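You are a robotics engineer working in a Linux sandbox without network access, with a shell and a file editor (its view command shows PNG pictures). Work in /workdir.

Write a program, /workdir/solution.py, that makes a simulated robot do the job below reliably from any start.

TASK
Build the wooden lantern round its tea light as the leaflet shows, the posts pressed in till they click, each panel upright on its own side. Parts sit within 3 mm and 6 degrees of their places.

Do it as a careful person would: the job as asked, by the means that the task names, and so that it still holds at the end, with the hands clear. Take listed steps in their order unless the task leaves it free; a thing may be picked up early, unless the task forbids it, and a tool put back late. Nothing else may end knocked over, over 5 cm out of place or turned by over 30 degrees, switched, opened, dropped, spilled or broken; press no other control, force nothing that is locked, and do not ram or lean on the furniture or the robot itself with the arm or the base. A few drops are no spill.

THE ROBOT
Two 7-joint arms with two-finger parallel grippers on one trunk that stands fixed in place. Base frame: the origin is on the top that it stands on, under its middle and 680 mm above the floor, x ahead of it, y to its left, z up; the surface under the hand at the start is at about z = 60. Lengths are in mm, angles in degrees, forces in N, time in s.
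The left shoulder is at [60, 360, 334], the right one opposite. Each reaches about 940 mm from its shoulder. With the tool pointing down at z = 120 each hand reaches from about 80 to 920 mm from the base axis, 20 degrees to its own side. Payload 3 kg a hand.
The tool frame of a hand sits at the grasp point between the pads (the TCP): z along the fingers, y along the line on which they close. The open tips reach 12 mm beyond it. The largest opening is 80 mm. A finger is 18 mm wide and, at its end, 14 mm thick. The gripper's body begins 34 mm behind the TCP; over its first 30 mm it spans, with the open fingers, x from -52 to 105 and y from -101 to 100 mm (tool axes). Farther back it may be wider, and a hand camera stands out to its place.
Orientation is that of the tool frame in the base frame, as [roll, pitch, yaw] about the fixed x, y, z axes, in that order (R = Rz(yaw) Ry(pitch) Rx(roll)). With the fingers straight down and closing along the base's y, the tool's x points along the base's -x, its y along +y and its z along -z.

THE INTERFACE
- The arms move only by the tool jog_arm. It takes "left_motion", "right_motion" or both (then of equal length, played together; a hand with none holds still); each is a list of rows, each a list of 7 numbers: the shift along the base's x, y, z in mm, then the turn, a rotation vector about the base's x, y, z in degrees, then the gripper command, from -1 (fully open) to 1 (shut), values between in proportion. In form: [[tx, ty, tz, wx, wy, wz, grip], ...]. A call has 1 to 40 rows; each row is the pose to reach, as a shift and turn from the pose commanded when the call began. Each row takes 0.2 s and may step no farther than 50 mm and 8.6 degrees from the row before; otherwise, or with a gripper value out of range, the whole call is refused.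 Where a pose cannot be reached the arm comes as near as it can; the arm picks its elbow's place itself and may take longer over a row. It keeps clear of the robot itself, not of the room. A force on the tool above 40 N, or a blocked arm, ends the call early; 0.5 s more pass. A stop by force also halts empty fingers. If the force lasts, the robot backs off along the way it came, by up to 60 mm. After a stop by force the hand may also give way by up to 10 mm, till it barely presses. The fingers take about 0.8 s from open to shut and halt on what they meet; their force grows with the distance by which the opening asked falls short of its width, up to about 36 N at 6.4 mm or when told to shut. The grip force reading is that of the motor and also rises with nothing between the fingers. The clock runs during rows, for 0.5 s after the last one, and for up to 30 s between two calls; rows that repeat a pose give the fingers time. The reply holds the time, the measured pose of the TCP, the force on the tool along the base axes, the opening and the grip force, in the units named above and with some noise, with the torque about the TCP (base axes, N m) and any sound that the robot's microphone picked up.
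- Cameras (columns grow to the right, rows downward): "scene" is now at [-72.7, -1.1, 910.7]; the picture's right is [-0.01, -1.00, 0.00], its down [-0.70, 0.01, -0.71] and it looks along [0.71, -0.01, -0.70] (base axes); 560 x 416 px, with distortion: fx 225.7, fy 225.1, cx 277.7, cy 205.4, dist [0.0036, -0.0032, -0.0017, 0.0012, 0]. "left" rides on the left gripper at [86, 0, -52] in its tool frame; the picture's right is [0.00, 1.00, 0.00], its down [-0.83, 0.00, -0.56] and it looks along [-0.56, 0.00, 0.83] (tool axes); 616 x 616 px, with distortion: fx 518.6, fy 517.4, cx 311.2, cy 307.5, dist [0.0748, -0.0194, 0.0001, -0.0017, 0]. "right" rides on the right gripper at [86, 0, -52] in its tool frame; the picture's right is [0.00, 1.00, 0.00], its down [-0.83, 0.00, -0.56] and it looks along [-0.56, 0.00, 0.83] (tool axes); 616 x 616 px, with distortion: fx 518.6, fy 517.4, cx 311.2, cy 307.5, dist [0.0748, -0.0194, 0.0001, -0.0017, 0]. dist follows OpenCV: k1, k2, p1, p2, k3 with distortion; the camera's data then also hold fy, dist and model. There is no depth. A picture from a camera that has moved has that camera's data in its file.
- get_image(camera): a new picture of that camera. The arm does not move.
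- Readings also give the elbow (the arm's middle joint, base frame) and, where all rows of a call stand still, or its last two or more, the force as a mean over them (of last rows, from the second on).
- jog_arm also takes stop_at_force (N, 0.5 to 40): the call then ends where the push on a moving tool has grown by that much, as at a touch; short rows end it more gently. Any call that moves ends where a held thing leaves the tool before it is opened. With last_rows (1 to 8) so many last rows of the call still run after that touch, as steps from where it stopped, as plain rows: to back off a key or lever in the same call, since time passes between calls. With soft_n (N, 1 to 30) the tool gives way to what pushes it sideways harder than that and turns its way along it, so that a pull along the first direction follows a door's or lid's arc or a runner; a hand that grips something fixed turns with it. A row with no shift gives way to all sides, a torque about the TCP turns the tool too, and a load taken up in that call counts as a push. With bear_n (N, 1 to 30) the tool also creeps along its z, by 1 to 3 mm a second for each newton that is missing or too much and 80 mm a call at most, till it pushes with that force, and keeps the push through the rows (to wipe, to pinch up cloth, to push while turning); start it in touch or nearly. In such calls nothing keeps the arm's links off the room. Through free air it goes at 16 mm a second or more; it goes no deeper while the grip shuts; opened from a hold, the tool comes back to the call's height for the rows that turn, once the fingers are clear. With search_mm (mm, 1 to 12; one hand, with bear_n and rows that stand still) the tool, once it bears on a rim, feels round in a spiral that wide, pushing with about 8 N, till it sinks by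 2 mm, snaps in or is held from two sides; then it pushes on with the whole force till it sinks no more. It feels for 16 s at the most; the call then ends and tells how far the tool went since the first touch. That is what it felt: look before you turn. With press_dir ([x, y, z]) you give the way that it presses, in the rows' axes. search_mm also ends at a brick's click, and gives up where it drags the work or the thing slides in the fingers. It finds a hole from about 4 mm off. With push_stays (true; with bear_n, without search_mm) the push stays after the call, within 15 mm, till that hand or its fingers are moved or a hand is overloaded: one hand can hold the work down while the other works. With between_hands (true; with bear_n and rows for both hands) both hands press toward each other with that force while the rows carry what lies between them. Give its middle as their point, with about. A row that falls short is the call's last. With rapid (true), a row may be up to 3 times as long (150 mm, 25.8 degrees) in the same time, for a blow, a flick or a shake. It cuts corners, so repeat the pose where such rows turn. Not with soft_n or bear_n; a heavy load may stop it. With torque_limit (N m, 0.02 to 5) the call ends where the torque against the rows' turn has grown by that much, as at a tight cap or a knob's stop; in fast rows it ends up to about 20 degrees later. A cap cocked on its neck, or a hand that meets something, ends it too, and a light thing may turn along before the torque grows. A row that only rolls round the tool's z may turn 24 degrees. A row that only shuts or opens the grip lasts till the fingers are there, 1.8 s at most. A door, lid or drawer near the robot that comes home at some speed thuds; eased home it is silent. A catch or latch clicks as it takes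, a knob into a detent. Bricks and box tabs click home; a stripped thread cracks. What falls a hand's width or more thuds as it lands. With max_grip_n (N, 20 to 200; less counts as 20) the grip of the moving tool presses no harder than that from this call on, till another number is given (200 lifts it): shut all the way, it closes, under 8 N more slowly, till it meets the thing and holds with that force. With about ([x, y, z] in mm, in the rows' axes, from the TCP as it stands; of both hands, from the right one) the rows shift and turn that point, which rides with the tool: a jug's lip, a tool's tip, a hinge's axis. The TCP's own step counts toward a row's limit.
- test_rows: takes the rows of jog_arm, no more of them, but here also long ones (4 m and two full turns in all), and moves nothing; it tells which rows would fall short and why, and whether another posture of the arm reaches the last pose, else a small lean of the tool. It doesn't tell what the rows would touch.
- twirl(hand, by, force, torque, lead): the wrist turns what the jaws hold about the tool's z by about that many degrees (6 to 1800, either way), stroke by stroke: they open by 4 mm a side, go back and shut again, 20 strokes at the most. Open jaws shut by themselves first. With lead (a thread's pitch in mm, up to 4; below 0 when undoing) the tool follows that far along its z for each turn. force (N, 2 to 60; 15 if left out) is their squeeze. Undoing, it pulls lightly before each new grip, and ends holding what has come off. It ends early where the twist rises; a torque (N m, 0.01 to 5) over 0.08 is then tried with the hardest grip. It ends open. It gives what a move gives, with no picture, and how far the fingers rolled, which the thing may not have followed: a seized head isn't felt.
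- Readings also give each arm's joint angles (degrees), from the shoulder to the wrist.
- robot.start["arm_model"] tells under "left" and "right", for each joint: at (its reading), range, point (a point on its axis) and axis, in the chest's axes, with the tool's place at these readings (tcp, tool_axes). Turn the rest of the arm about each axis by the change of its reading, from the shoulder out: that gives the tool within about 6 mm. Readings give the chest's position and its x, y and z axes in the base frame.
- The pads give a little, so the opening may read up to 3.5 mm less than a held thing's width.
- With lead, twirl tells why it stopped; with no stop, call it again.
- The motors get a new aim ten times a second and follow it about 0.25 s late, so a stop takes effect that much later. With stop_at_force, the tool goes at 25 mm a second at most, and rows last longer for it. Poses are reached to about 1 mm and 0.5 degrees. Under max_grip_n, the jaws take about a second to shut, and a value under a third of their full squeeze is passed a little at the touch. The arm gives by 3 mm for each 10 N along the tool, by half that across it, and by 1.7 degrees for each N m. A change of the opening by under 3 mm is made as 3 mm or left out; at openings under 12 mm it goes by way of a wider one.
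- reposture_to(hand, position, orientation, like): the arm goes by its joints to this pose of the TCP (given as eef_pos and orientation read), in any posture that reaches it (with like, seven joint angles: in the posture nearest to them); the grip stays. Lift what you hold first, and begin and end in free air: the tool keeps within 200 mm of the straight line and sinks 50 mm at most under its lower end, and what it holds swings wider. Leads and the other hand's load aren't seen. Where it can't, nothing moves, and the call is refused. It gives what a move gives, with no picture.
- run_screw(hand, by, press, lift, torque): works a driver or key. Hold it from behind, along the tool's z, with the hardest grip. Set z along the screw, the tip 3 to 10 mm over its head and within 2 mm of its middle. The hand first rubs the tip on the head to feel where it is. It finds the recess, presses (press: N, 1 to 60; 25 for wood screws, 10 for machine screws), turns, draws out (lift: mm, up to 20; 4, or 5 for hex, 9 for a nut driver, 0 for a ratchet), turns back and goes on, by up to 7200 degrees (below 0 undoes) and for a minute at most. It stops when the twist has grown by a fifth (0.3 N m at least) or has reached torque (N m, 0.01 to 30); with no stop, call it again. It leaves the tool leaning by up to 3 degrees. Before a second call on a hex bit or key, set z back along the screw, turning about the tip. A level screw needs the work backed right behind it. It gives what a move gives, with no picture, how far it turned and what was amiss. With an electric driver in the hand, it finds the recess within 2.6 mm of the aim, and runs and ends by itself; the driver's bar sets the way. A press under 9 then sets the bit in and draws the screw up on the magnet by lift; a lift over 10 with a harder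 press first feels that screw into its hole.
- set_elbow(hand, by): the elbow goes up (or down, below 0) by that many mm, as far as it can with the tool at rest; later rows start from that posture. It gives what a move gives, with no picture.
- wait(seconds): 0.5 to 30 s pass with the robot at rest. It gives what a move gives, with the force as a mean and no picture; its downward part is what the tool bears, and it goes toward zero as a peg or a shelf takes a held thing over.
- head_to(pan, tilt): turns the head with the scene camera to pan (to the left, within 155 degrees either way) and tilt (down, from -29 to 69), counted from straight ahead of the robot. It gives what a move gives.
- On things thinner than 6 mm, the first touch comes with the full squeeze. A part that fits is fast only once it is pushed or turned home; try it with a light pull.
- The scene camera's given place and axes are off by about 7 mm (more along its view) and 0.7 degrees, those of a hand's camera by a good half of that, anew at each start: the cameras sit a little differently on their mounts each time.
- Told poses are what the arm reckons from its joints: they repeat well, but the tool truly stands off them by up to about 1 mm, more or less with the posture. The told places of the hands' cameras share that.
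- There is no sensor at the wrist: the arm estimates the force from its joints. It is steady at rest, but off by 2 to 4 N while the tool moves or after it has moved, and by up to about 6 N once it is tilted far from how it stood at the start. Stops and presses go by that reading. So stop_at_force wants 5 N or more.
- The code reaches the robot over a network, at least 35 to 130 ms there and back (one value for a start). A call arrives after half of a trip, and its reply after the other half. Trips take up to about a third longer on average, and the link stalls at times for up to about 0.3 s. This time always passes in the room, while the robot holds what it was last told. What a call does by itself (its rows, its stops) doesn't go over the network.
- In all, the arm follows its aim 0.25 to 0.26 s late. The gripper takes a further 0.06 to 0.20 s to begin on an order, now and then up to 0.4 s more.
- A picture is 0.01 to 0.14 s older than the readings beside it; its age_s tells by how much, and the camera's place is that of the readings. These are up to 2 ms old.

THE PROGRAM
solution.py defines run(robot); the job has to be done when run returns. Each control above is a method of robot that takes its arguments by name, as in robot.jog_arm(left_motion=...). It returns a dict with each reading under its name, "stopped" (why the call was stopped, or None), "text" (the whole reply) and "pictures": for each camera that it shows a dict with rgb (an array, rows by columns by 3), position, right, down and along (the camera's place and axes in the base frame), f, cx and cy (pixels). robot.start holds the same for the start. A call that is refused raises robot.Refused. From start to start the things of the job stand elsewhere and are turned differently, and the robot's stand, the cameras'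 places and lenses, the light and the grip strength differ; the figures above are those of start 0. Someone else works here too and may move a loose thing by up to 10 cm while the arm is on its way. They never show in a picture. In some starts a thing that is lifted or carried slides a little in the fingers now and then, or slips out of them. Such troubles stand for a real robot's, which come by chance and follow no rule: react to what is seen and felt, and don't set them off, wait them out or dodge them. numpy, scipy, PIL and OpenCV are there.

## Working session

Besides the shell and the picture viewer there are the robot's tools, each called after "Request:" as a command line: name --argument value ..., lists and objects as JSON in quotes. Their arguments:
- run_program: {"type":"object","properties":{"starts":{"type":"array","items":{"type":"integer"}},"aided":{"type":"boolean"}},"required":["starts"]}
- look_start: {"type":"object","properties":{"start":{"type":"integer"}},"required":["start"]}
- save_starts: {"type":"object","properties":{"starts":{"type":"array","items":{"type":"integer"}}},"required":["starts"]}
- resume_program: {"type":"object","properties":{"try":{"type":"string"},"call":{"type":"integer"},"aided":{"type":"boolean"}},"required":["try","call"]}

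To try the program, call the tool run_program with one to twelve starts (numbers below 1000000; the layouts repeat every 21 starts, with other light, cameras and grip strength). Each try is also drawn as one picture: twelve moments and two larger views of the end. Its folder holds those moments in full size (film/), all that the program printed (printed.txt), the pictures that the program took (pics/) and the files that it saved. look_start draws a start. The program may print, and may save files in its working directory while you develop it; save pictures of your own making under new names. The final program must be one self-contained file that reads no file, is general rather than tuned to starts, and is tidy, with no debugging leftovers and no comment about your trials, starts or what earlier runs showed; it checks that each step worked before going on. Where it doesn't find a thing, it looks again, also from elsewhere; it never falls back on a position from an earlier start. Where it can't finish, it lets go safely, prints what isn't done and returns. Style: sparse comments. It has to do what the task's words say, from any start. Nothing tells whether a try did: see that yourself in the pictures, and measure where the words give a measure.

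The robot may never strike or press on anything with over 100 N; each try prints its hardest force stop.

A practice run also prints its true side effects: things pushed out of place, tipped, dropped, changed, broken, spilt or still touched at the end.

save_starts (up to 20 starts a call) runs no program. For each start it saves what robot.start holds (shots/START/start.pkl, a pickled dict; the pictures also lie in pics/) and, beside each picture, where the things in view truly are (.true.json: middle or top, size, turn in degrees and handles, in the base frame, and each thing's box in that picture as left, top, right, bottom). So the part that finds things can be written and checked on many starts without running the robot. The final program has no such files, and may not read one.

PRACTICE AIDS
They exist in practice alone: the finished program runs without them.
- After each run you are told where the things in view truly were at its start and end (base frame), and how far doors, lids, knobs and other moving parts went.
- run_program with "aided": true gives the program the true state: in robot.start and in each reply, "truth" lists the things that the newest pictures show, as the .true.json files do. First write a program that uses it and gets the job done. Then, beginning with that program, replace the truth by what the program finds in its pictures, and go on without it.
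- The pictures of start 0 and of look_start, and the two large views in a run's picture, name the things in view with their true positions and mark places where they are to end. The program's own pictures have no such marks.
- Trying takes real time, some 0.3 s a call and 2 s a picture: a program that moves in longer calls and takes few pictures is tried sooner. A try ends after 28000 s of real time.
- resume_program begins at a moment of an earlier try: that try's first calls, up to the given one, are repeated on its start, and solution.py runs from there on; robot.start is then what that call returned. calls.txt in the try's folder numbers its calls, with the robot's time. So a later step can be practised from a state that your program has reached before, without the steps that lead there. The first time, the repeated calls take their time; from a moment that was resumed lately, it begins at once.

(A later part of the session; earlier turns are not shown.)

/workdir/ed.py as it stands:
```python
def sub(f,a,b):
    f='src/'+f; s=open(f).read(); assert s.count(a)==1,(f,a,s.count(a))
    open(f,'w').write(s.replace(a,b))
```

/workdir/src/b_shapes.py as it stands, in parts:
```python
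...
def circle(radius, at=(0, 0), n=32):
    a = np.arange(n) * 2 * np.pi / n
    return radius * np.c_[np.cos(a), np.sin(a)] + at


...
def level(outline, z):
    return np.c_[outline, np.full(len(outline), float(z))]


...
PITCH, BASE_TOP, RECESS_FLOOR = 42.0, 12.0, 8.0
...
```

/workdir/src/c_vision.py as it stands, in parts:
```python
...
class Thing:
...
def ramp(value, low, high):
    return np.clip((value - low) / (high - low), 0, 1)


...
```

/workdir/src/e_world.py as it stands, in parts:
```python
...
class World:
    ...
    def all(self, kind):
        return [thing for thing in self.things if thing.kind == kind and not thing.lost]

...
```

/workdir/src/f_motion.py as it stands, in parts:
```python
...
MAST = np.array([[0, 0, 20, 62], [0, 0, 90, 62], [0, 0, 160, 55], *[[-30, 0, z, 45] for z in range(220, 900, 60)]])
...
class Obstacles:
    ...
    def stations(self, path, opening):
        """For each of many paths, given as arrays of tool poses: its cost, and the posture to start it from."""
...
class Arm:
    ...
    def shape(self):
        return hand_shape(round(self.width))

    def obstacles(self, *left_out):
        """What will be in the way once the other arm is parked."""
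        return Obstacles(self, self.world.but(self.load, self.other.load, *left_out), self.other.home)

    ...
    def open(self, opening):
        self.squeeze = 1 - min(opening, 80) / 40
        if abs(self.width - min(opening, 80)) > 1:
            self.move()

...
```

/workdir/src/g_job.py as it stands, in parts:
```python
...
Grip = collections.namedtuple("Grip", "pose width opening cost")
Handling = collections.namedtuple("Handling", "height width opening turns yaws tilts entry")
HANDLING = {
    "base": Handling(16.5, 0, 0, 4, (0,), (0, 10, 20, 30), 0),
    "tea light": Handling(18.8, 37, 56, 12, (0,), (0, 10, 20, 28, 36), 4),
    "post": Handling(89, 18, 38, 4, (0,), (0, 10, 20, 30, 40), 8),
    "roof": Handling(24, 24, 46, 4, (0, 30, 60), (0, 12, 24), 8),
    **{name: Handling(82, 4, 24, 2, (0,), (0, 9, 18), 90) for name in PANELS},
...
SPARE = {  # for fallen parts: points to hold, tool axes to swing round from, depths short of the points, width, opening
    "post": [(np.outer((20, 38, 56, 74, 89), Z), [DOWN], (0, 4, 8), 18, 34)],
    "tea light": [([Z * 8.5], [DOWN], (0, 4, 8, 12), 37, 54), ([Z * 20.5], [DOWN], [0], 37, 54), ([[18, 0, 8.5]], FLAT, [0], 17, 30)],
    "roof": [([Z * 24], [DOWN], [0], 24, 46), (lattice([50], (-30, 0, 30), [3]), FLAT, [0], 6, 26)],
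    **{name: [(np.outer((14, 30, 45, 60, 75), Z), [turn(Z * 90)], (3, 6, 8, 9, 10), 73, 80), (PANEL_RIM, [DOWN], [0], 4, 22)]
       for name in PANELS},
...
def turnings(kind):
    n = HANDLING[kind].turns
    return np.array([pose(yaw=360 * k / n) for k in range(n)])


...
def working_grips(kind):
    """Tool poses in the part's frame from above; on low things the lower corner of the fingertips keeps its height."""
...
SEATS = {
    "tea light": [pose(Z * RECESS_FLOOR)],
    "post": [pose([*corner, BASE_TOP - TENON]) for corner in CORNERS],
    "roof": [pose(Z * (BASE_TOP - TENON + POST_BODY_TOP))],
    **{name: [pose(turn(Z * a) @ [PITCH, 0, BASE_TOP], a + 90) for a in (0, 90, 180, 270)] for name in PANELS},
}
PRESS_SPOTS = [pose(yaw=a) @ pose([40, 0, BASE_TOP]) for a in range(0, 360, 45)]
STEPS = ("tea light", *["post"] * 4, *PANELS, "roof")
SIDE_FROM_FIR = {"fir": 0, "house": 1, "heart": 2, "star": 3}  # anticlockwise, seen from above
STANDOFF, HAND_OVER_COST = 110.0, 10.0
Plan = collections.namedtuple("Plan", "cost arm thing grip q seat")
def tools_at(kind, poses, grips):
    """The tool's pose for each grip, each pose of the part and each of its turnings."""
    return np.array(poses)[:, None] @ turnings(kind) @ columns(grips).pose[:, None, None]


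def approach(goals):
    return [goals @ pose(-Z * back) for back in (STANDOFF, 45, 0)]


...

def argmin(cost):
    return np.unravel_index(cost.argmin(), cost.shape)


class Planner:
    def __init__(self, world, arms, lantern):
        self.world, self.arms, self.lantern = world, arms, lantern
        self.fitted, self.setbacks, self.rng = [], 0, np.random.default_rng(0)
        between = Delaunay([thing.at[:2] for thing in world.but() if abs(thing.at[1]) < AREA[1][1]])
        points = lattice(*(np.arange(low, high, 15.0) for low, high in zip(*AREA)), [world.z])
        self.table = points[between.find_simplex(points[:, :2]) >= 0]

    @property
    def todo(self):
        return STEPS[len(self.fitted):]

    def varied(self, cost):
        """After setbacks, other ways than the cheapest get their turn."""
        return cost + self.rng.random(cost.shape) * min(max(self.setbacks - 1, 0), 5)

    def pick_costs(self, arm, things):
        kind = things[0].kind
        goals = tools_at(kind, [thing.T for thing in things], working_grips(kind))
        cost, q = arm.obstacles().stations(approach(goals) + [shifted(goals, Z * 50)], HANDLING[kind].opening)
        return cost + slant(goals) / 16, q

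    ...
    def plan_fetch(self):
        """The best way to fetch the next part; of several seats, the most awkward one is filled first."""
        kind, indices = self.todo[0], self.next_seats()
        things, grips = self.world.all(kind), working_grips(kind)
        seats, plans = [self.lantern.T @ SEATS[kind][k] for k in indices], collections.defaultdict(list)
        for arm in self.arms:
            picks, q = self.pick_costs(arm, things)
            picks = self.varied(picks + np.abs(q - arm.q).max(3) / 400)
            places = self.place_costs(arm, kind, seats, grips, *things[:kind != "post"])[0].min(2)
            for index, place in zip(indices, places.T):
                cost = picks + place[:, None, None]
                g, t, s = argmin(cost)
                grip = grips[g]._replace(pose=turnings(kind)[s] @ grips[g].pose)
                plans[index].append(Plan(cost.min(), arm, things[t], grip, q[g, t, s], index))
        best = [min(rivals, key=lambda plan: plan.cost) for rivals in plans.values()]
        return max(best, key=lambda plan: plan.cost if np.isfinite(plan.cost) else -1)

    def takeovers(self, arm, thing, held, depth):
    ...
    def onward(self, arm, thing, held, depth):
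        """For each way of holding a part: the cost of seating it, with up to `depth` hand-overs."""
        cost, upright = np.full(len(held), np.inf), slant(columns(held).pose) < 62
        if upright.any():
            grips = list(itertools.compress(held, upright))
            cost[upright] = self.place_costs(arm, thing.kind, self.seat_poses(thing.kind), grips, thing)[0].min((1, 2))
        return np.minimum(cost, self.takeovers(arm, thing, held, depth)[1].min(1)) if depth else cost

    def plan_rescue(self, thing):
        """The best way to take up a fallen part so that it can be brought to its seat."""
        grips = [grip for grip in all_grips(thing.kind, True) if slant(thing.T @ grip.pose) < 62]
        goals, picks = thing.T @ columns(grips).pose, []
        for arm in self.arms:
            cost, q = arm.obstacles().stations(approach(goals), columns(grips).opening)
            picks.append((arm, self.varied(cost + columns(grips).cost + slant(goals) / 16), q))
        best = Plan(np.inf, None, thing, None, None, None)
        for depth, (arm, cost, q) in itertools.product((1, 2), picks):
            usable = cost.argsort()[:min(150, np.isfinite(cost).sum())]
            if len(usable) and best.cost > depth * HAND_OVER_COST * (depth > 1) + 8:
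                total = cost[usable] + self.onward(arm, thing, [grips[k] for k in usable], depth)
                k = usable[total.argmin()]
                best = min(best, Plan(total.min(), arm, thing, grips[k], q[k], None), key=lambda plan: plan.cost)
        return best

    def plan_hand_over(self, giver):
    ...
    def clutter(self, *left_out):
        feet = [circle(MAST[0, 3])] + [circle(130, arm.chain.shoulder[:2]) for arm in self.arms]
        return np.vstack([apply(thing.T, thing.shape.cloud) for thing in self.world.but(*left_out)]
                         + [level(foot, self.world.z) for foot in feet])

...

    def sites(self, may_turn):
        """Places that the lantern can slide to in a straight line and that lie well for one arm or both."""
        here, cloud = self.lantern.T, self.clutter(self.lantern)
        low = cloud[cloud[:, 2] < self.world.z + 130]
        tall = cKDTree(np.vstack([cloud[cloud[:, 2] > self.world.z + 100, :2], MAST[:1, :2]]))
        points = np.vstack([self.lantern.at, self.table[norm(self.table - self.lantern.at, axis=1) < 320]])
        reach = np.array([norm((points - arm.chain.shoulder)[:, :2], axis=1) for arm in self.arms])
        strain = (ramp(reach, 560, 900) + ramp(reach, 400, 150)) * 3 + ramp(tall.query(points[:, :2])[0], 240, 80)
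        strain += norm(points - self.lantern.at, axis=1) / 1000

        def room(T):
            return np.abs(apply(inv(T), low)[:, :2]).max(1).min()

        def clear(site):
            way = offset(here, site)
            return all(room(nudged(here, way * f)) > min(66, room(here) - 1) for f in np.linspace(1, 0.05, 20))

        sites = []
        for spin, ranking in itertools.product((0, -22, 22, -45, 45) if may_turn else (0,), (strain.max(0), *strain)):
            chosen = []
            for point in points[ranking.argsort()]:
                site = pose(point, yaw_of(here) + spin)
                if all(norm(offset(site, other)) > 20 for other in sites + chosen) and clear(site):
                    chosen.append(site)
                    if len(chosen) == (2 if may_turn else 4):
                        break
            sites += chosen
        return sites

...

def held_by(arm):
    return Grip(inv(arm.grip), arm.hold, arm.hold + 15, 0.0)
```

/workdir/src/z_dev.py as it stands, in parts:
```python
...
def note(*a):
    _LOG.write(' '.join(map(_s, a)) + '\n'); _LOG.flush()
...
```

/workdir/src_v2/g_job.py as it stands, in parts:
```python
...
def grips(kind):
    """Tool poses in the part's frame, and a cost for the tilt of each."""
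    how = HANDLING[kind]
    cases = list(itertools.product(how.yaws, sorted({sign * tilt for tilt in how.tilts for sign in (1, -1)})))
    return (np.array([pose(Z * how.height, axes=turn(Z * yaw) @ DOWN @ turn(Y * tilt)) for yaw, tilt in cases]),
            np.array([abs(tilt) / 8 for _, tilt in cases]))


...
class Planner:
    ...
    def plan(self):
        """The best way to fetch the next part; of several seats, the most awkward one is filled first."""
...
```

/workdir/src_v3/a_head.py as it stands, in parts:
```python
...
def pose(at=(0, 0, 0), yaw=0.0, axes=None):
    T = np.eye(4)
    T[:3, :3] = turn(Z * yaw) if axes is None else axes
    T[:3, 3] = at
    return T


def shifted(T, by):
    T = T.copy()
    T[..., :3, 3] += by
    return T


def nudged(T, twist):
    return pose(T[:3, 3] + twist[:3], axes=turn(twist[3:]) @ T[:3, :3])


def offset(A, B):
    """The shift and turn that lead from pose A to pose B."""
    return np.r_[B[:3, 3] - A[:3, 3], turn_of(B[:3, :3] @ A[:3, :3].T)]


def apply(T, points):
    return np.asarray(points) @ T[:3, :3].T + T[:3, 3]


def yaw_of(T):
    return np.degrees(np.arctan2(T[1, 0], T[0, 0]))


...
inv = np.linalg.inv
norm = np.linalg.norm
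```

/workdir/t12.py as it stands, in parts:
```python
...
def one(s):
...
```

```bash
cd /workdir && cat src/h_job.py src/z_dev.py
```

```text
# ---------------------------------------------------------------- the job

class Job:
    def __init__(self, robot):
        self.link, self.world = Link(robot), World()
        self.arms = left, right = [Arm(self.link, hand, self.world) for hand in HANDS]
        left.other, right.other = right, left
        self.lantern = self.planner = self.seat = None

    @property
    def carrier(self):
        return next((arm for arm in self.arms if arm.load), None)

    def first_views(self):
        for arm in self.arms:
            arm.squeeze = -0.5
        self.link.call("jog_arm", **{arm.hand + "_motion": [[0, 0, (480 - arm.tool[2, 3]) * k / 10, 0, 0, 0, arm.squeeze]
                                                            for k in range(1, 11)] for arm in self.arms})
        views = []
        for arm in self.arms:
            arm.other.park()
            for x, y, z, pitch in (250, 170, 560, 30), (470, 170, 580, 34), (560, 170, 530, 10), (400, 560, 680, 20):
                R = DOWN @ turn(Y * pitch)
                arm.travel(arm.posture(pose([x, arm.side * y, z] - R @ CAMERA[:3, 3], axes=R)))
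                views.append(arm.look())
            align_on_fingers(views[-4:])
        return views

    def survey(self):
        world, views = self.world, self.first_views()
        world.find_table(views)
        for attempt in range(4):
            world.things = [Thing(kind, pose()) for kind in KIT]
            for thing in world.things:
                thing.lost = True
                world.find(views, thing)
            world.z += calibrate(views, world.but())
            note('table', world.z, [a.mount for a in self.arms])
            if attempt and world.complete():
                break
            found = [thing.at for thing in world.but() if thing.kind != "leaflet"] or [[500, 0, world.z]]
            for arm in self.arms[::-1]:
                for _ in range(2):
                    point = np.mean(found, 0) * [1, 0, 0] + [0, arm.side * (60 + 70 * attempt), world.z + 20]
                    views.append(arm.look_at(point, 400, [view for view in views if view.mount is arm.mount][3:]))
            world.z += calibrate(views, world.but())
        world.things = [thing for thing in world.things if not thing.lost or thing.kind in STEPS]
        note('\n'.join(f'{t.kind} {t.at} {yaw_of(t.T):.0f} {t.lost}' for t in world.things))
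        keep('survey', views, world.things)
        if not world.all("base"):
            raise Trouble("the base was not found")
        self.lantern = world.all("base")[0]
        self.planner = Planner(world, self.arms, self.lantern)

    def views_of(self, points, distance):
        """Pictures from several sides, by the hand that holds a part or else by the one that is better placed."""
        points, views = np.clip(points, [*AREA[0], -999], [880, AREA[1][1], 999]), []
        arm = self.carrier or min(self.arms, key=lambda arm: arm.viewpoint(points.mean(0), distance, ())[0])
        for point in points:
            if np.isfinite(arm.viewpoint(point, distance, views)[0]):
                views.append(arm.look_at(point, distance, views))
        return views

    def look_for(self, thing, reach):
        world, point = self.world, np.r_[thing.middle[:2], self.world.z + 20]
        around = level(circle(0 if reach == 130 else 150 if reach else 260, n=4), 0)
        views = self.views_of(point + around, 380)
        if not views:
            return
        world.review(views)
        for other in world.things:
            if other.lost and not other.fallen:
                world.find(views, other, reach)
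        if thing.lost and thing.kind in SEATS:
            thing.fallen = True
            world.find(views, thing, reach, also=[thing.T, *self.planner.seat_poses(thing.kind)])
        keep('round', views, world.but())
        if thing.fallen and not thing.lost:
            views = self.views_of([thing.middle] * 3, 230) + views
            world.refine_fallen(views, thing)
            keep('close', views, [thing], world.but())

    def look_round(self):
        """Looks for what is no longer where it was, first near its last place and then all over the table."""
        for thing in sorted(self.world.things, key=lambda thing: thing is not self.lantern):
            for reach in (130, 260, None) if thing.kind in (self.lantern.kind, self.planner.todo[0]) else ():
                if thing.lost:
                    self.look_for(thing, reach)
            if thing.lost and thing.kind in (self.lantern.kind, self.planner.todo[0]):
                raise Trouble(f"the {thing.kind} was not found")

    def grasp(self, plan, part_of=None):
        arm, thing, grip, target = plan.arm, plan.thing, plan.grip, part_of or plan.thing
        within, views = inv(target.T) @ thing.T, list(target.views)
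        arm.open(grip.opening)
        arm.travel(plan.q)
        for back, shift in (STANDOFF, 6), (60, 2), (28, 1.5):
            arm.go(target.T @ within @ grip.pose @ pose(-Z * back))
            views.append(arm.look())
            keep('pick', views[-1:], [target], self.world.things)
            self.world.track(views, target, shift)
        thing.T = target.T @ within
        arm.go(thing.T @ grip.pose @ pose(-Z * 4))
        arm.go(thing.T @ grip.pose, 0.6, 1.5)
        arm.shut()
        if abs(arm.width - grip.width) > 2.5:
            target.lost = target is not arm.other.load
            raise Trouble(f"the {thing.kind} is not between the fingers")

    def take(self, plan):
        """Grips a part; the jaws centre it and square it up."""
        arm, thing, nominal = plan.arm, plan.thing, inv(plan.grip.pose)
        self.grasp(plan)
        error = offset(nominal, inv(arm.tool) @ thing.T) * [1, 0, 1, 0, 1, 0]
        arm.load, arm.grip, arm.hold = thing, nudged(nominal, error), arm.width
        self.seat, thing.views = plan.seat, []

    def pick(self, plan):
        plan.arm.other.park()
        self.take(plan)
        if not plan.thing.fallen:
            plan.thing.origin = plan.thing.T
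        plan.arm.move(Z * 50, step=12)
        plan.arm.rise()

    def hand_over(self, giver):
        thing, (offer, plan) = giver.load, self.planner.plan_hand_over(giver)
        note('=== hand over', plan.cost, plan.arm.hand, plan.grip.pose[:3, 3], plan.grip.pose[:3, 2], plan.q, offer)
        giver.other.park()
        giver.travel(offer)
        self.check_grip(giver, giver.look())
        hand = Thing("hand", giver.tool, giver.shape)
        self.world.things.append(hand)
        thing.fallen = True
        try:
            self.take(plan)
        finally:
            self.world.things.remove(hand)
            thing.lost &= not self.carrier
        giver.let_go()
        giver.withdraw(70)
        giver.park()

    def slide_lantern(self):
        plan = self.planner.plan_slide()
        if plan:
            arm, lantern = plan.arm, self.lantern
            way = offset(lantern.T, plan.seat)
            note('=== slide', arm.hand, plan.cost, way, turn_of(plan.grip.pose[:3, :3] @ DOWN))
            arm.other.park()
            self.grasp(plan, lantern)
            grip = inv(arm.tool) @ lantern.T
            if self.planner.fitted:
                arm.move(way[:3], way[3:], step=8, about=(lantern.at - arm.tool[:3, 3]).tolist(), stop_at_force=15)
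            else:
                arm.move(-Z * 7, step=2)
                arm.move(way[:3], step=5, bear_n=8, press_dir=[0, 0, -1])
                arm.move(Z * 10)
            lantern.T = pose([*(arm.tool @ grip)[:2, 3], lantern.at[2]], yaw_of(arm.tool @ grip))
            arm.let_go()
            arm.rise()
            lantern.lost = True
            self.look_round()

    def check_grip(self, arm, view):
        """Finds how the part sits in the fingers, and whether it has slid."""
        load, axes = arm.load, arm.tool[:3, :3]
        others, slid = self.world.but(load), Thing(load.kind, load.T)
        firm = [0.4, 0.2, 0.3, 0.15, 0.2, 3 if load.kind == "roof" else 0.15]
        if load.kind == "roof":
            snap([view], load, others, flat_twists(1.5, 5))
        fit([view], load, others, firm, axes, (6, 4, 3, 2, 1.5, 1.2), slid.T)
        for scale in 1, 0.35:
            x, z, pitch = (lattice(*[np.linspace(-scale, scale, 15)] * 3) * [7, 10, 12]).T[..., None]
            spin = pitch * axes[:, 1]
            shift = x * axes[:, 0] + z * axes[:, 2] + np.cross(np.radians(spin), slid.at - arm.tool[:3, 3])
            snap([view], slid, others, np.c_[shift, spin])
        fit([view], slid, others, [1.5, 0.2, 1.5, 0.15, 1.5, firm[5]], axes)
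        note('load', offset(arm.grip, inv(arm.tool) @ load.T), match([view], load, others), 'or', offset(arm.grip, inv(arm.tool) @ slid.T), match([view], slid, others))
        if match([view], slid, others)[0] > max(match([view], load, others)[0] + 0.12, 0.5):
            load.T = slid.T
        arm.grip = inv(arm.tool) @ load.T

    def choose_seat(self, arm):
        """The seat, the part's turning in it and the posture above it, or nothing if none suits the grip."""
        kind, held = arm.load.kind, held_by(arm)
        indices = self.planner.next_seats() if self.seat is None else [self.seat]
        if slant(held.pose) > 64:
            return None
        cost, q = self.planner.place_costs(arm, kind, [self.lantern.T @ SEATS[kind][k] for k in indices], [held])
        cost = self.planner.varied(cost + np.abs(q - arm.q).max(3) / 400)
        _, s, t = argmin(cost)
        return (SEATS[kind][indices[s]] @ turnings(kind)[t], q[0, s, t]) if np.isfinite(cost.min()) else None

    def place(self, arm, seat, q):
        thing, lantern, entry = arm.load, self.lantern, HANDLING[arm.load.kind].entry
        arm.travel(q)
        for height, shift in (hover_height(thing.kind), 6), (entry + 16, 2), (entry + 3, 1), (entry + 3, 0):
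            arm.go(shifted(lantern.T @ seat @ inv(arm.grip), Z * height), 0.45 if shift < 2 else 1.5)
            if shift:
                view = arm.look()
                keep('place', [view], [lantern, thing], self.world.things)
                self.world.track([view], lantern, shift)
                self.check_grip(arm, view)
        note('before', offset(thing.T, lantern.T @ seat))
        clicks = self.link.clicks
        try:
            self.insert(arm, (lantern.T @ seat)[2, 3])
        finally:
            thing.clicked = self.link.clicks > clicks
        arm.let_go()
        thing.T, thing.fallen = lantern.T @ seat, True
        if thing.kind == "post" and not thing.clicked:
            self.press_on_top(arm, thing)
        arm.move(Z * 60)
        self.confirm(arm, thing, seat)

    def insert(self, arm, level):
        thing, entry, lag, clicks = arm.load, HANDLING[arm.load.kind].entry, 0, self.link.clicks

        def height():
            return thing.at[2] - level

        for _ in range(4):
            lag -= arm.move(-2 * Z)[2]
            if lag > 2:
                break
        note('entry', lag, height(), arm.force)
        if lag > 2 and height() > 2:
            arm.move(rest=2, bear_n=10, search_mm=4, press_dir=[0, 0, -1])
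            note('searched', height(), arm.force)
            if height() > entry - 2:
                raise Trouble(f"the {thing.kind} did not enter")
        if height() > 8:
            arm.move(-Z * (height() - 3), step=5, stop_at_force=12)
        arm.move(-Z * min(height() + 1.5, 8), step=1.5)
        while thing.kind == "post" and self.link.clicks == clicks and arm.force[2] < 34 and height() > -4:
            arm.move(-3 * Z, step=1.5)
            note('push', height(), arm.force)
            if self.link.reply["stopped"]:
                break
        depth = height()
        note('seated', depth, arm.force, self.link.clicks - clicks)
        if arm.force[2] > 3.5:
            arm.move(Z * (arm.force[2] - 1) / 2.5)
        if depth > (4 if thing.kind == "post" else 2) and self.link.clicks == clicks:
            raise Trouble(f"the {thing.kind} did not go all the way down")

    def press_on_top(self, arm, post):
        clicks = self.link.clicks
        arm.move(Z * 45)
        arm.shut()
        top = apply(post.T, Z * POST_LENGTH)
        arm.go(pose(top + 8 * Z - 12 * arm.tool[:3, 2], axes=arm.tool[:3, :3]))
        arm.move(-Z * 16, step=2)
        for _ in range(6):
            if self.link.clicks > clicks or self.link.reply["stopped"]:
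                break
            arm.move(-Z * 4, step=2)
        note('top press', arm.force, self.link.clicks - clicks)
        post.clicked = self.link.clicks > clicks
        arm.move(Z * 25)
        arm.open(32)

    def confirm(self, arm, thing, seat):
        """Looks till the pictures show the part where it was let go."""
        world, lantern, views = self.world, self.lantern, [arm.look()]
        while True:
            thing.T = lantern.T @ seat
            settle(views, lantern, world.but(lantern), 4, 4)
            thing.T = lantern.T @ seat
            fit(views, thing, world.but(), [1, 1, 0.3, 0.3, 0.3, 0.5])
            share, count = match(views, thing, world.but())
            note('confirm', thing.kind, share, count, offset(lantern.T @ seat, thing.T), match(views, lantern, world.but(lantern)))
            keep('after', views[-1:], [lantern, thing], [])
            if share > GOOD and count > 15 or len(views) > 2:
                break
            views.append(arm.look_at(thing.middle, 260, views))
        thing.lost = share < 0.45
        if thing.lost or not self.count_in(thing):
            thing.lost = True
            raise Trouble(f"the {thing.kind} does not show in its seat")

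    def count_in(self, thing):
        """Makes the part one with the lantern if it sits in an open seat."""
        kind, lantern = thing.kind, self.lantern
        for index in self.planner.open_seats(kind) if thing.clicked or kind != "post" else ():
            T = inv(lantern.T @ SEATS[kind][index]) @ thing.T
            if norm(T[:2, 3]) < 2.8 and abs(T[2, 3]) < 2 and lean_of(T) < 3 and abs(wrap(yaw_of(T), thing.shape.period or 1)) < 4:
                self.world.things.remove(thing)
                lantern.kind, lantern.shape = "lantern", lantern.shape.joined(thing.shape, SEATS[kind][index], kind != "tea light")
                self.planner.fitted.append((kind, index))
                return True
        return False

    def put_back(self, arm):
        """Sets the part down where it came from, or else on a free piece of the table."""
        thing, lying = arm.load, pose(axes=DOWN) @ arm.grip
        lying = shifted(lying, -Z * apply(lying, thing.shape.cloud)[:, 2].min() - apply(lying, thing.shape.middle) * [1, 1, 0])
        spots = [thing.origin] + [pose(spot, yaw) @ lying for spot in self.planner.free_spots(thing) for yaw in range(0, 360, 60)]
        cost, q = self.planner.place_costs(arm, thing.kind, spots, [held_by(arm)])
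        cost[:, 1:] += 20
        _, s, t = argmin(cost)
        if np.isfinite(cost.min()):
            arm.travel(q[0, s, t])
            arm.go(shifted(spots[s] @ turnings(thing.kind)[t] @ inv(arm.grip), Z * 25))
        for _ in range(3):
            arm.move(-Z * min(apply(thing.T, thing.shape.cloud)[:, 2].min() - self.world.z, 160), step=4, stop_at_force=6)
            if self.link.reply["stopped"]:
                break
        arm.let_go()
        thing.lost, thing.fallen = True, s > 0 or not np.isfinite(cost.min())
        arm.rise()

    def fetch(self):
        """Takes up the next part; gives False if that already sits in its seat."""
        planner, kind = self.planner, self.planner.todo[0]
        fallen = [thing for thing in self.world.all(kind) if thing.fallen]
        if any(map(self.count_in, fallen)):
            return False
        plan = planner.plan_rescue(fallen[0]) if fallen else planner.plan_fetch()
        if not fallen and (plan.cost > 8 + planner.setbacks or not planner.setbacks and len(planner.fitted) in (1, 5) and self.awkward()):
            self.slide_lantern()
            plan = planner.plan_fetch()
        if not np.isfinite(plan.cost) and not fallen:
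            plan = min(map(planner.plan_rescue, self.world.all(kind)), key=lambda plan: plan.cost)
        if not np.isfinite(plan.cost):
            plan.thing.lost = True
            raise Trouble(f"neither arm can fit the {kind}")
        note('=== plan', kind, plan.cost, plan.arm.hand, plan.seat, plan.q, plan.grip.pose[:3, 3], plan.grip.pose[:3, 2], plan.grip.width, 'RESCUE' * bool(fallen))
        self.pick(plan)
        return True

    def step(self):
        self.look_round()
        if not self.carrier and not self.fetch():
            return
        for _ in range(3):
            if way := self.choose_seat(self.carrier):
                return self.place(self.carrier, *way)
            try:
                self.hand_over(self.carrier)
            except Impossible:
                break
        self.put_back(self.carrier)
        raise Trouble("the part cannot be brought to its seat as it is held")

    def awkward(self):
        outlook = self.planner.outlook([self.lantern.T]).min()
        note('outlook', outlook)
        return outlook > 2 * len(self.planner.todo)

    def back_off(self):
        for thing in self.world.things:
            thing.lost |= thing.fallen and not self.carrier
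        for arm in sorted(self.arms, key=lambda arm: bool(arm.load)):
            if not arm.load and arm.squeeze > 0.9:
                arm.let_go()
            if not arm.load and arm.surroundings().from_boxes(arm.tool[None], arm.boxes()).min() < 30:
                arm.withdraw()
            arm.rise()

    def build(self):
        self.survey()
        while self.planner.todo:
            for self.planner.setbacks in range(12):
                try:
                    if self.planner.setbacks:
                        self.back_off()
                    self.step()
                    break
                except Trouble as trouble:
                    note('!!! TROUBLE', trouble)
                    print(f"Trying again: {trouble}.")
            else:
                return

    def finish(self):
        for tidy in self.back_off, lambda: self.carrier and self.put_back(self.carrier), *(arm.park for arm in self.arms):
            try:
                tidy()
            except Trouble as trouble:
                print(f"While clearing away: {trouble}.")
        todo = self.planner.todo if self.planner else STEPS
        print("Not done: " + ", ".join(todo) + "." if todo else "The lantern is built.")


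def run(robot):
    job = Job(robot)
    try:
        job.build()
    except Trouble as trouble:
        print(f"Stopped: {trouble}.")
    job.finish()


# ---- development only
import pickle, traceback, time, re
np.set_printoptions(precision=2, suppress=True, linewidth=200)
_LOG = open('log.txt', 'w'); _N = [0, 0]; _TRUTH = {}; _KEYS = set()
def _s(a):
    if isinstance(a, (float, np.floating)): return f'{a:.2f}'
    if isinstance(a, (list, tuple)): return '(' + ', '.join(map(_s, a)) + ')'
    return str(a)
def note(*a):
    _LOG.write(' '.join(map(_s, a)) + '\n'); _LOG.flush()
def keep(tag, views, things, others=None):
    _N[1] += 1
    def plain(t): return (t.kind, t.T.copy(), t.shape.__dict__.copy())
    d = dict(views=[(v.image.astype(np.uint8), v.focal, v.middle, v.lens, v.tool, v.mount.copy(), v.slack.copy(), v.opening) for v in views],
             things=[plain(t) for t in things], others=[plain(t) for t in (others or []) if t not in things])
    pickle.dump(d, open(f'k{_N[1]:03d}_{tag}.pkl', 'wb')); note('   kept', f'k{_N[1]:03d}_{tag}')
_vinit = View.__init__
def _vi(self, picture, tool, opening, mount):
    _vinit(self, picture, tool, opening, mount); self.opening = opening
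View.__init__ = _vi
class _Spy:
    def __init__(self, robot): self.r = robot; self.start = robot.start; self.Refused = robot.Refused; _KEYS.update(robot.start)
    def inject(self, name, k):
        job = _JOB[0]; arm = job and job.carrier
        if not arm or name not in ('jog_arm', 'reposture_to') or arm.other.load: return None
        h = arm.hand; kind = arm.load.kind
        if name == 'jog_arm' and (h + '_motion' not in k or 'bear_n' in k) or k.get('hand', h) != h: return None
        if _RNG[0].random() >= _INJECT.get(kind, _INJECT.get('panel' if kind in PANELS else '', 0)) or _DROPS[kind] >= 1 + (kind == 'post'): return None
        _DROPS[kind] += 1
        if name == 'jog_arm':
            rows = k[h + '_motion']; rows = rows[:_RNG[0].integers(1, len(rows) + 1)]
            self.r.jog_arm(**{**k, h + '_motion': rows})
        else: self.r.reposture_to(**k)
        g = max(-1, 1 - (arm.hold + 8) / 40)
        self.r.jog_arm(**{h + '_motion': [[0, 0, 0, 0, 0, 0, g]] * 2}); _N[0] += 2
        r = self.r.jog_arm(**{h + '_motion': [[0, 0, 0, 0, 0, 0, 1]] * 3})
        note('INJECTED', kind, apply(tool_reading(r, h) @ arm.grip, arm.load.shape.middle))
        return r
    def __getattr__(self, name):
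        def f(**k):
            _N[0] += 1
            try: r = self.inject(name, k) or getattr(self.r, name)(**k)
            except self.Refused as e:
                note(f'  #{_N[0]} {name} REFUSED', str(e)[:300]); raise
            if name not in ('get_image', 'wait', 'test_rows'):
                h = k.get('hand') or ('left' if 'left_motion' in k else 'right')
                what = np.array(k[h + '_motion'][-1]) if name == 'jog_arm' else np.array(k.get('position', [0]))
                extra = np.abs(np.array(k['like']) - r[h + '_joint angles']).max().round(1) if 'like' in k else ''
                note(f'  #{_N[0]} t{r["t"]:.1f} {name[:3]} {h[0]}', what, '->', np.array(r[h + '_eef_pos']), 'F', np.array(r[h + '_ft_force']), 'w', r[h + '_width'], r[h + '_finger_force'], extra, r['stopped'] or '')
            if set(r) - _KEYS: note('    KEYS', {k: r[k] for k in set(r) - _KEYS if k != 'pictures'}); _KEYS.update(r)
            for line in r['text'].split('\n'):
                if not re.match(r'(t|left_\w+|right_\w+|left_joint angles|right_joint angles|left_mean force|right_mean force|left joints allow.*|right joints allow.*|stops so far|chest position|chest axes|head pan, tilt|truth):', line) and name != 'get_image' and line.strip(): note('    TEXT', line[:400])
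            now = {}
            for t in r.get('truth') or []:
                now.setdefault(t['name'], []).append((*t['centre'], t['yaw'], t['tilt']))
            for n, L in now.items():
                for e in L:
                    if e not in _TRUTH.get(n, []) and 'type' not in n: note('      TRUE', n, *[int(x) for x in e])
                _TRUTH[n] = (L + _TRUTH.get(n, []))[:8] if len(L) > 1 or n in ('corner post', 'panel holder', 'leaflet') else L
            return r
        return f
_INJECT = {'post': 0.06, 'panel': 0.04, 'tea light': 0.1, 'roof': 0.1}
_JOB = [None]; _RNG = [None]; _DROPS = collections.Counter()
_jinit = Job.__init__
def _ji(self, robot):
    _jinit(self, robot); _JOB[0] = self; _RNG[0] = np.random.default_rng(int(robot.start['pictures']['left']['rgb'].sum()))
Job.__init__ = _ji
_run = run
def run(robot):
    t0 = time.process_time()
    try: _run(_Spy(robot))
    except Exception:
        note(traceback.format_exc()); print(traceback.format_exc()[-100:]); s = _Spy(robot); s.wait(seconds=2); [s.get_image(camera=c) for c in ('scene', 'left', 'right')]
    note('cpu', time.process_time() - t0)
```

```bash
cd /workdir && cat ed.py && cat > e1.py <<'EOF'
from ed import sub
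# --- planner
sub('g_job.py', '''    "base": Handling(16.5, 0, 0, 4, (0,), (0, 10, 20, 30), 0),
''', '''    "spot": Handling(16.5, 0, 0, 4, (0, 30, 60), (0, 15, 30, 45, 58), 0),  # pressed on with shut fingers
''')
sub('g_job.py', '''PRESS_SPOTS = [pose(yaw=a) @ pose([40, 0, BASE_TOP]) for a in range(0, 360, 45)]
''', '''PRESS_SPOTS = [pose(spot) for spot in level(circle(40, n=8), BASE_TOP)]
''')
sub('g_job.py', '''def argmin(cost):
    return np.unravel_index(cost.argmin(), cost.shape)
''', '''def argmin(cost):
    return np.unravel_index(cost.argmin(), cost.shape)


def cheapest(plans):
    """The best of the plans that can be carried out, if there is one."""
    return min((plan for plan in plans if plan and np.isfinite(plan.cost)), key=lambda plan: plan.cost, default=None)


def turned_grip(kind, index, turning):
    grip = working_grips(kind)[index]
    return grip._replace(pose=turnings(kind)[turning] @ grip.pose)


def held_by(arm):
    return Grip(inv(arm.grip), arm.hold, arm.hold + 15, 0.0)
''')
sub('g_job.py', '''

def held_by(arm):
    return Grip(inv(arm.grip), arm.hold, arm.hold + 15, 0.0)
''' + '\0', '') if False else None
s = open('src/g_job.py').read()
i = s.index('    def sites(self, may_turn):')
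s = s[:i] + '''    def sites(self, thing, spins, crowding_cost):
        """Places that a thing can slide to in a straight line and that lie well for one arm or both."""
        here, cloud = thing.T, self.clutter(thing)
        low = cloud[cloud[:, 2] < self.world.z + 130]
        tall = cKDTree(np.vstack([cloud[cloud[:, 2] > self.world.z + 70, :2], MAST[:1, :2]]))
        points = np.vstack([thing.middle, self.table[norm(self.table - thing.middle, axis=1) < 320]])[:, :2]
        reach = np.array([norm(points - arm.chain.shoulder[:2], axis=1) for arm in self.arms])
        crowded = ramp(tall.query(points)[0], 240, 80) + ramp(cKDTree(low[:, :2]).query(points)[0], 100, 50) / 2
        strain = 3 * (ramp(reach, 560, 900) + ramp(reach, 400, 150)) + norm(points - points[0], axis=1) / 1000
        strain += crowding_cost * crowded

        def room(T):
            return (np.abs(apply(inv(T), low) - thing.shape.middle) - np.ptp(thing.shape.cloud, axis=0) / 2).max(1).min()

        def clear(site):
            way = offset(here, site)
            return all(room(nudged(here, way * f)) > needed for f in np.linspace(1, 0.05, 20))

        sites, needed = [], min(8, room(here) - 1)
        for spin, ranking in itertools.product(spins, (strain.max(0), *strain)):
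            chosen = []
            for point in points[ranking.argsort()]:
                site = nudged(here, [*(point - points[0]), 0, 0, 0, spin])
                if all(norm(offset(site, other)) > 20 for other in sites + chosen) and clear(site):
                    chosen.append(site)
                    if len(chosen) == (2 if len(spins) > 1 else 4):
                        break
            sites += chosen
        return sites

    def plan_moving(self, thing, handles, sites):
        """How to hold or press on one of the handles so as to slide the thing to the first site that allows it."""
        kind = handles[0].kind
        goals = tools_at(kind, [handle.T for handle in handles], working_grips(kind))
        picks = [self.pick_costs(arm, handles) for arm in self.arms]
        for site in sites:
            way, plans = offset(thing.T, site), []
            for arm, (cost, q) in zip(self.arms, picks):
                best = np.unravel_index(cost.argsort(None)[:200], cost.shape)
                path = [nudged(thing.T, way * f) @ inv(thing.T) @ goals[best] for f in (0.25, 0.5, 0.75, 1)]
                path = [*approach(goals[best]), *path, shifted(path[-1], Z * 60)]
                total = self.varied(cost[best] + arm.obstacles(thing).stations(path, HANDLING[kind].opening)[0])
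                g, t, s = np.array(best)[:, total.argmin()]
                plans.append(Plan(total.min(), arm, handles[t], turned_grip(kind, g, s), q[g, t, s], site))
            if cheapest(plans):
                return cheapest(plans)
        return None

    def plan_slide(self):
        """A better site for the lantern, and how to hold it by a part, or press on the bare base, to slide it there."""
        lantern, kind = self.lantern, self.fitted[-1][0] if self.fitted else "spot"
        spots = [SEATS[kind][k] for name, k in self.fitted if name == kind] or PRESS_SPOTS
        sites = [lantern.T] + self.sites(lantern, (0, -22, 22, -45, 45) if len(self.fitted) > 1 else (0,), 1)
        outlook = self.outlook(sites).min(1)
        note('sites', [(*site[:2, 3].round(), round(yaw_of(site)), cost) for site, cost in sorted(zip(sites, outlook), key=lambda p: p[1])[:6]], outlook[0], len(sites))
        better = [sites[k] for k in outlook.argsort() if outlook[k] < outlook[0] - 3]
        return better and self.plan_moving(lantern, [Thing(kind, lantern.T @ spot, lantern.shape) for spot in spots], better)

    def plan_drag(self, thing):
        """How to draw a fallen part out into the open by pressing on it."""
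        cloud = apply(thing.T, thing.shape.cloud)
        points = np.vstack([apply(thing.T @ turning, SPARE[thing.kind][-1][0]) for turning in turnings(thing.kind)])
        handles = [Thing("spot", pose([x, y, cloud[norm(cloud[:, :2] - (x, y), axis=1) < 13, 2].max()]), thing.shape)
                   for x, y, _ in np.unique(points.round(), axis=0)]
        return self.plan_moving(thing, handles, [site for site in self.sites(thing, (0,), 4) if norm(offset(thing.T, site)) > 25])
'''
open('src/g_job.py','w').write(s)
sub('g_job.py', '''                grip = grips[g]._replace(pose=turnings(kind)[s] @ grips[g].pose)
                plans[index].append(Plan(cost.min(), arm, things[t], grip, q[g, t, s], index))
        best = [min(rivals, key=lambda plan: plan.cost) for rivals in plans.values()]
        return max(best, key=lambda plan: plan.cost if np.isfinite(plan.cost) else -1)
''', '''                plans[index].append(Plan(cost.min(), arm, things[t], turned_grip(kind, g, s), q[g, t, s], index))
        return max(filter(None, map(cheapest, plans.values())), key=lambda plan: plan.cost, default=None)
''')
sub('g_job.py', '''        best = Plan(np.inf, None, thing, None, None, None)
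        for depth, (arm, cost, q) in itertools.product((1, 2), picks):
            usable = cost.argsort()[:min(150, np.isfinite(cost).sum())]
            if len(usable) and best.cost > depth * HAND_OVER_COST * (depth > 1) + 8:
                total = cost[usable] + self.onward(arm, thing, [grips[k] for k in usable], depth)
                k = usable[total.argmin()]
                best = min(best, Plan(total.min(), arm, thing, grips[k], q[k], None), key=lambda plan: plan.cost)
        return best
''', '''        best = None
        for depth, (arm, cost, q) in itertools.product((1, 2), picks):
            usable = cost.argsort()[:min(150, np.isfinite(cost).sum())]
            if len(usable) and (not best or best.cost > depth * HAND_OVER_COST * (depth > 1) + 8):
                total = cost[usable] + self.onward(arm, thing, [grips[k] for k in usable], depth)
                k = usable[total.argmin()]
                best = cheapest([best, Plan(total.min(), arm, thing, grips[k], q[k], None)])
        return best
''')
EOF
python e1.py; tail -30 src/g_job.py | head -5; grep -n "held_by" src/*.py; cat off.py; cat t12.py
```

```text
def sub(f,a,b):
    f='src/'+f; s=open(f).read(); assert s.count(a)==1,(f,a,s.count(a))
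    open(f,'w').write(s.replace(a,b))
        for site in sites:
            way, plans = offset(thing.T, site), []
            for arm, (cost, q) in zip(self.arms, picks):
                best = np.unravel_index(cost.argsort(None)[:200], cost.shape)
                path = [nudged(thing.T, way * f) @ inv(thing.T) @ goals[best] for f in (0.25, 0.5, 0.75, 1)]
src/g_job.py:130:def held_by(arm):
src/g_job.py:244:        takers, cost = self.takeovers(giver, thing, [giver_grip := held_by(giver)], 1)
src/h_job.py:188:        kind, held = arm.load.kind, held_by(arm)
src/h_job.py:303:        cost, q = self.planner.place_costs(arm, thing.kind, spots, [held_by(arm)])
from lib import *
class Fake:
    Refused=RuntimeError
    def __init__(s,st): s.start=dict(st)
def setq(job,arm,q):
    T=arm.chain.forward(np.array(q)[None])[0]; r=job.link.reply
    r[arm.hand+'_joint angles']=list(q); r[arm.hand+'_eef_pos']=list(T[:3,3]); r[arm.hand+'_orientation']=list(S.Rotation.from_matrix(T[:3,:3]).as_euler('xyz',degrees=True))
def unplain(p):
    sh=S.Shape(0); sh.__dict__.update(p[2]); return S.Thing(p[0],p[1],sh)
def layout(s):
    f=f'/workdir/v/layout{s}.pkl'
    ks=[k for k in sorted(glob.glob('/workdir/runs/*/k001_survey.pkl')) if int(k.split('start')[1].split('/')[0])%21==s and int(k.split('/')[3][:3])>=13]
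    if not os.path.exists(f) and ks:
        _,things,_=load(ks[-1]); st=pickle.load(open(f'/workdir/shots/{s}/start.pkl','rb'))
        pickle.dump(({k:v for k,v in st.items() if k!='pictures'},[t for t in things if t.kind=='base'][0].at[2],[(t.kind,t.T) for t in things]),open(f,'wb'))
    if not os.path.exists(f):
        views,M,things,st=survey(s); w=S.World(); w.z=[t for t in things if t.kind=='base'][0].at[2]
        if not any(t.kind=='leaflet' for t in things):
            for h in S.HANDS: S.align_on_fingers([v for v in views if v.mount is M[h]])
            for k in ('leaflet','post holder','panel holder','panel holder'):
                t=S.Thing(k,S.pose()); t.lost=True; w.things.append(t); w.find(views,t)
        pickle.dump(({k:v for k,v in st.items() if k!='pictures'},w.z,[(t.kind,t.T) for t in w.things+things]),open(f,'wb'))
    return pickle.load(open(f,'rb'))
def mkjob(s):
    st,z,things=layout(s)
    job=S.Job(Fake(st)); w=job.world
    for arm in job.arms: setq(job,arm,arm.home); job.link.reply[arm.hand+'_width']=38
    w.z=z; w.things=[S.Thing(*t) for t in things]; job.lantern=w.all('base')[0]; job.planner=S.Planner(w,job.arms,job.lantern)
    return job
def advance(job,out,route=True):
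    P=job.planner; L=job.lantern; kind=P.todo[0]; plan=P.plan_fetch()
    if plan.cost>8 or len(P.fitted) in (1,5) and job.awkward():
        sl=P.plan_slide()
        if sl: L.T=sl.seat; out.append(f'SLIDE{sl.arm.hand[0]}{sl.cost:.0f}({L.at[0]:.0f},{L.at[1]:.0f})'); plan=P.plan_fetch()
        else: out.append('noslide')
    out.append(f'{kind[:2]}:{plan.arm.hand[0]}{plan.cost:.1f}/{S.slant(plan.grip.pose):.0f}')
    return plan
def commit(job,plan):
    P=job.planner; L=job.lantern; kind=P.todo[0]
    job.world.things.remove(plan.thing); L.shape=L.shape.joined(plan.thing.shape,S.SEATS[kind][plan.seat],kind!="tea light"); P.fitted.append((kind,plan.seat))
def dry(s):
    job=mkjob(s); P=job.planner; out=[f'{s}:']; t0=time.time()
    while P.todo:
        plan=advance(job,out)
        if not np.isfinite(plan.cost): break
        arm=plan.arm; setq(job,arm.other,arm.other.home)
        try:
            r=arm.surroundings().route(arm.q,plan.q,arm.boxes()); out[-1]+=f'r{len(r)}'
            setq(job,arm,arm.chain.solve(S.shifted(plan.thing.T@plan.grip.pose,S.Z*135)[None],plan.q[None])[0][0])
            arm.load,arm.grip,arm.hold=plan.thing,S.inv(plan.grip.pose),plan.grip.width; job.seat=plan.seat
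            seat,q=job.choose_seat(arm); r=arm.surroundings().route(arm.q,q,arm.boxes()); out[-1]+=f'{len(r)}'; setq(job,arm,q)
        except S.Trouble as e: out.append('['+str(e)+']')
        arm.load=None
        commit(job,plan)
    return ' '.join(out)+f' cpu {time.time()-t0:.0f}'
def load(f):
    d=pickle.load(open(f,'rb')); views=[]; mounts={}
    for im,focal,mid,lens,tool,mount,slack,op in d['views']:
        m=mounts.setdefault(tuple(mount),mount)
        v=S.View(dict(rgb=im,f=focal[0],fy=focal[1],cx=mid[0],cy=mid[1],dist=lens),tool,op,m); v.slack=slack; v.place(); views.append(v)
    return views,[unplain(p) for p in d['things']],[unplain(p) for p in d['others']]
if __name__=='__main__':
    from multiprocessing import Pool
    with Pool(2) as p:
        for r in p.imap(dry,map(int,sys.argv[1:])): print(r,flush=True)
from off import *
def lying(kind,rng):
    if kind=='post': R=S.turn(S.X*90)
    elif kind=='tea light': R=S.turn(S.X*rng.choice([90,134]))
    elif kind=='roof': R=S.turn(S.X*149)
    else: R=S.turn(S.X*90)
    return S.pose(yaw=rng.uniform(0,360))@S.pose(axes=R)
def one(s):
    job=mkjob(s); P=job.planner; rng=np.random.default_rng(s); out=[f'{s}:']; w=job.world
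    while P.todo:
        plan=advance(job,[]); kind=P.todo[0]; th=plan.thing; T0=th.T
        for rep in range(1):
            tree=S.cKDTree(P.clutter(th))
            while True:
                T=lying(kind,rng); c=rng.choice([job.lantern.at,T0[:3,3]])[:2]+rng.normal(size=2)*70
                pts=S.apply(T,th.shape.cloud); T=S.shifted(T,np.r_[c-S.apply(T,th.shape.middle)[:2],w.z-pts[:,2].min()+0.8*(kind in S.PANELS)])
                pts=S.apply(T,th.shape.cloud)
                if tree.query(pts)[0].min()>4 and not any(o.holds(pts,0).any() for o in w.but(th)) and 100<c[0]<900: break
            th.T=T; th.fallen=True; t0=time.time()
            for a in job.arms: setq(job,a,a.home)
            r=P.plan_rescue(th); txt=f'{kind[:2]}:{r.cost:.0f}'
            if np.isfinite(r.cost):
                arm=r.arm; txt+=arm.hand[0]
                setq(job,arm,arm.chain.solve(S.shifted(th.T@r.grip.pose,S.Z*135)[None],r.q[None])[0][0])
                arm.load,arm.grip,arm.hold=th,S.inv(r.grip.pose),r.grip.width; job.seat=None; job.link.reply[arm.hand+'_width']=r.grip.width
                try:
                  for _ in range(3):
                    if job.choose_seat(arm): txt+='.'; break
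                    q,hp=P.plan_hand_over(arm); setq(job,arm.other,arm.other.home)
                    arm.surroundings().route(arm.q,q,arm.boxes()); setq(job,arm,q); th.T=arm.tool@arm.grip
                    b=hp.arm; job.link.reply[b.hand+'_width']=hp.grip.opening; n=len(b.surroundings().route(b.q,hp.q,b.boxes()))
                    txt+=f'>{hp.cost:.0f}/z{th.middle[2]-w.z:.0f}'
                    setq(job,b,b.chain.solve((th.T@hp.grip.pose)[None],hp.q[None])[0][0]); arm.load=None; setq(job,arm,arm.home)
                    arm=b; arm.load,arm.grip,arm.hold=th,S.inv(hp.grip.pose),hp.grip.width; job.link.reply[arm.hand+'_width']=hp.grip.width
                except S.Trouble as e: txt+=f'[{e}]'
                arm.load=None
            else: txt+=f'@{tree.query(pts)[0].min():.0f},{th.middle[:2].round()}'
            out.append(txt+f'({time.time()-t0:.0f}s)')
            for a in job.arms: setq(job,a,a.home); job.link.reply[a.hand+'_width']=38
        th.T=T0; th.fallen=False; commit(job,plan)
    return ' '.join(out)
from multiprocessing import Pool
with Pool(2) as p:
    for r in p.imap(one,map(int,sys.argv[1:])): print(r,flush=True)
```

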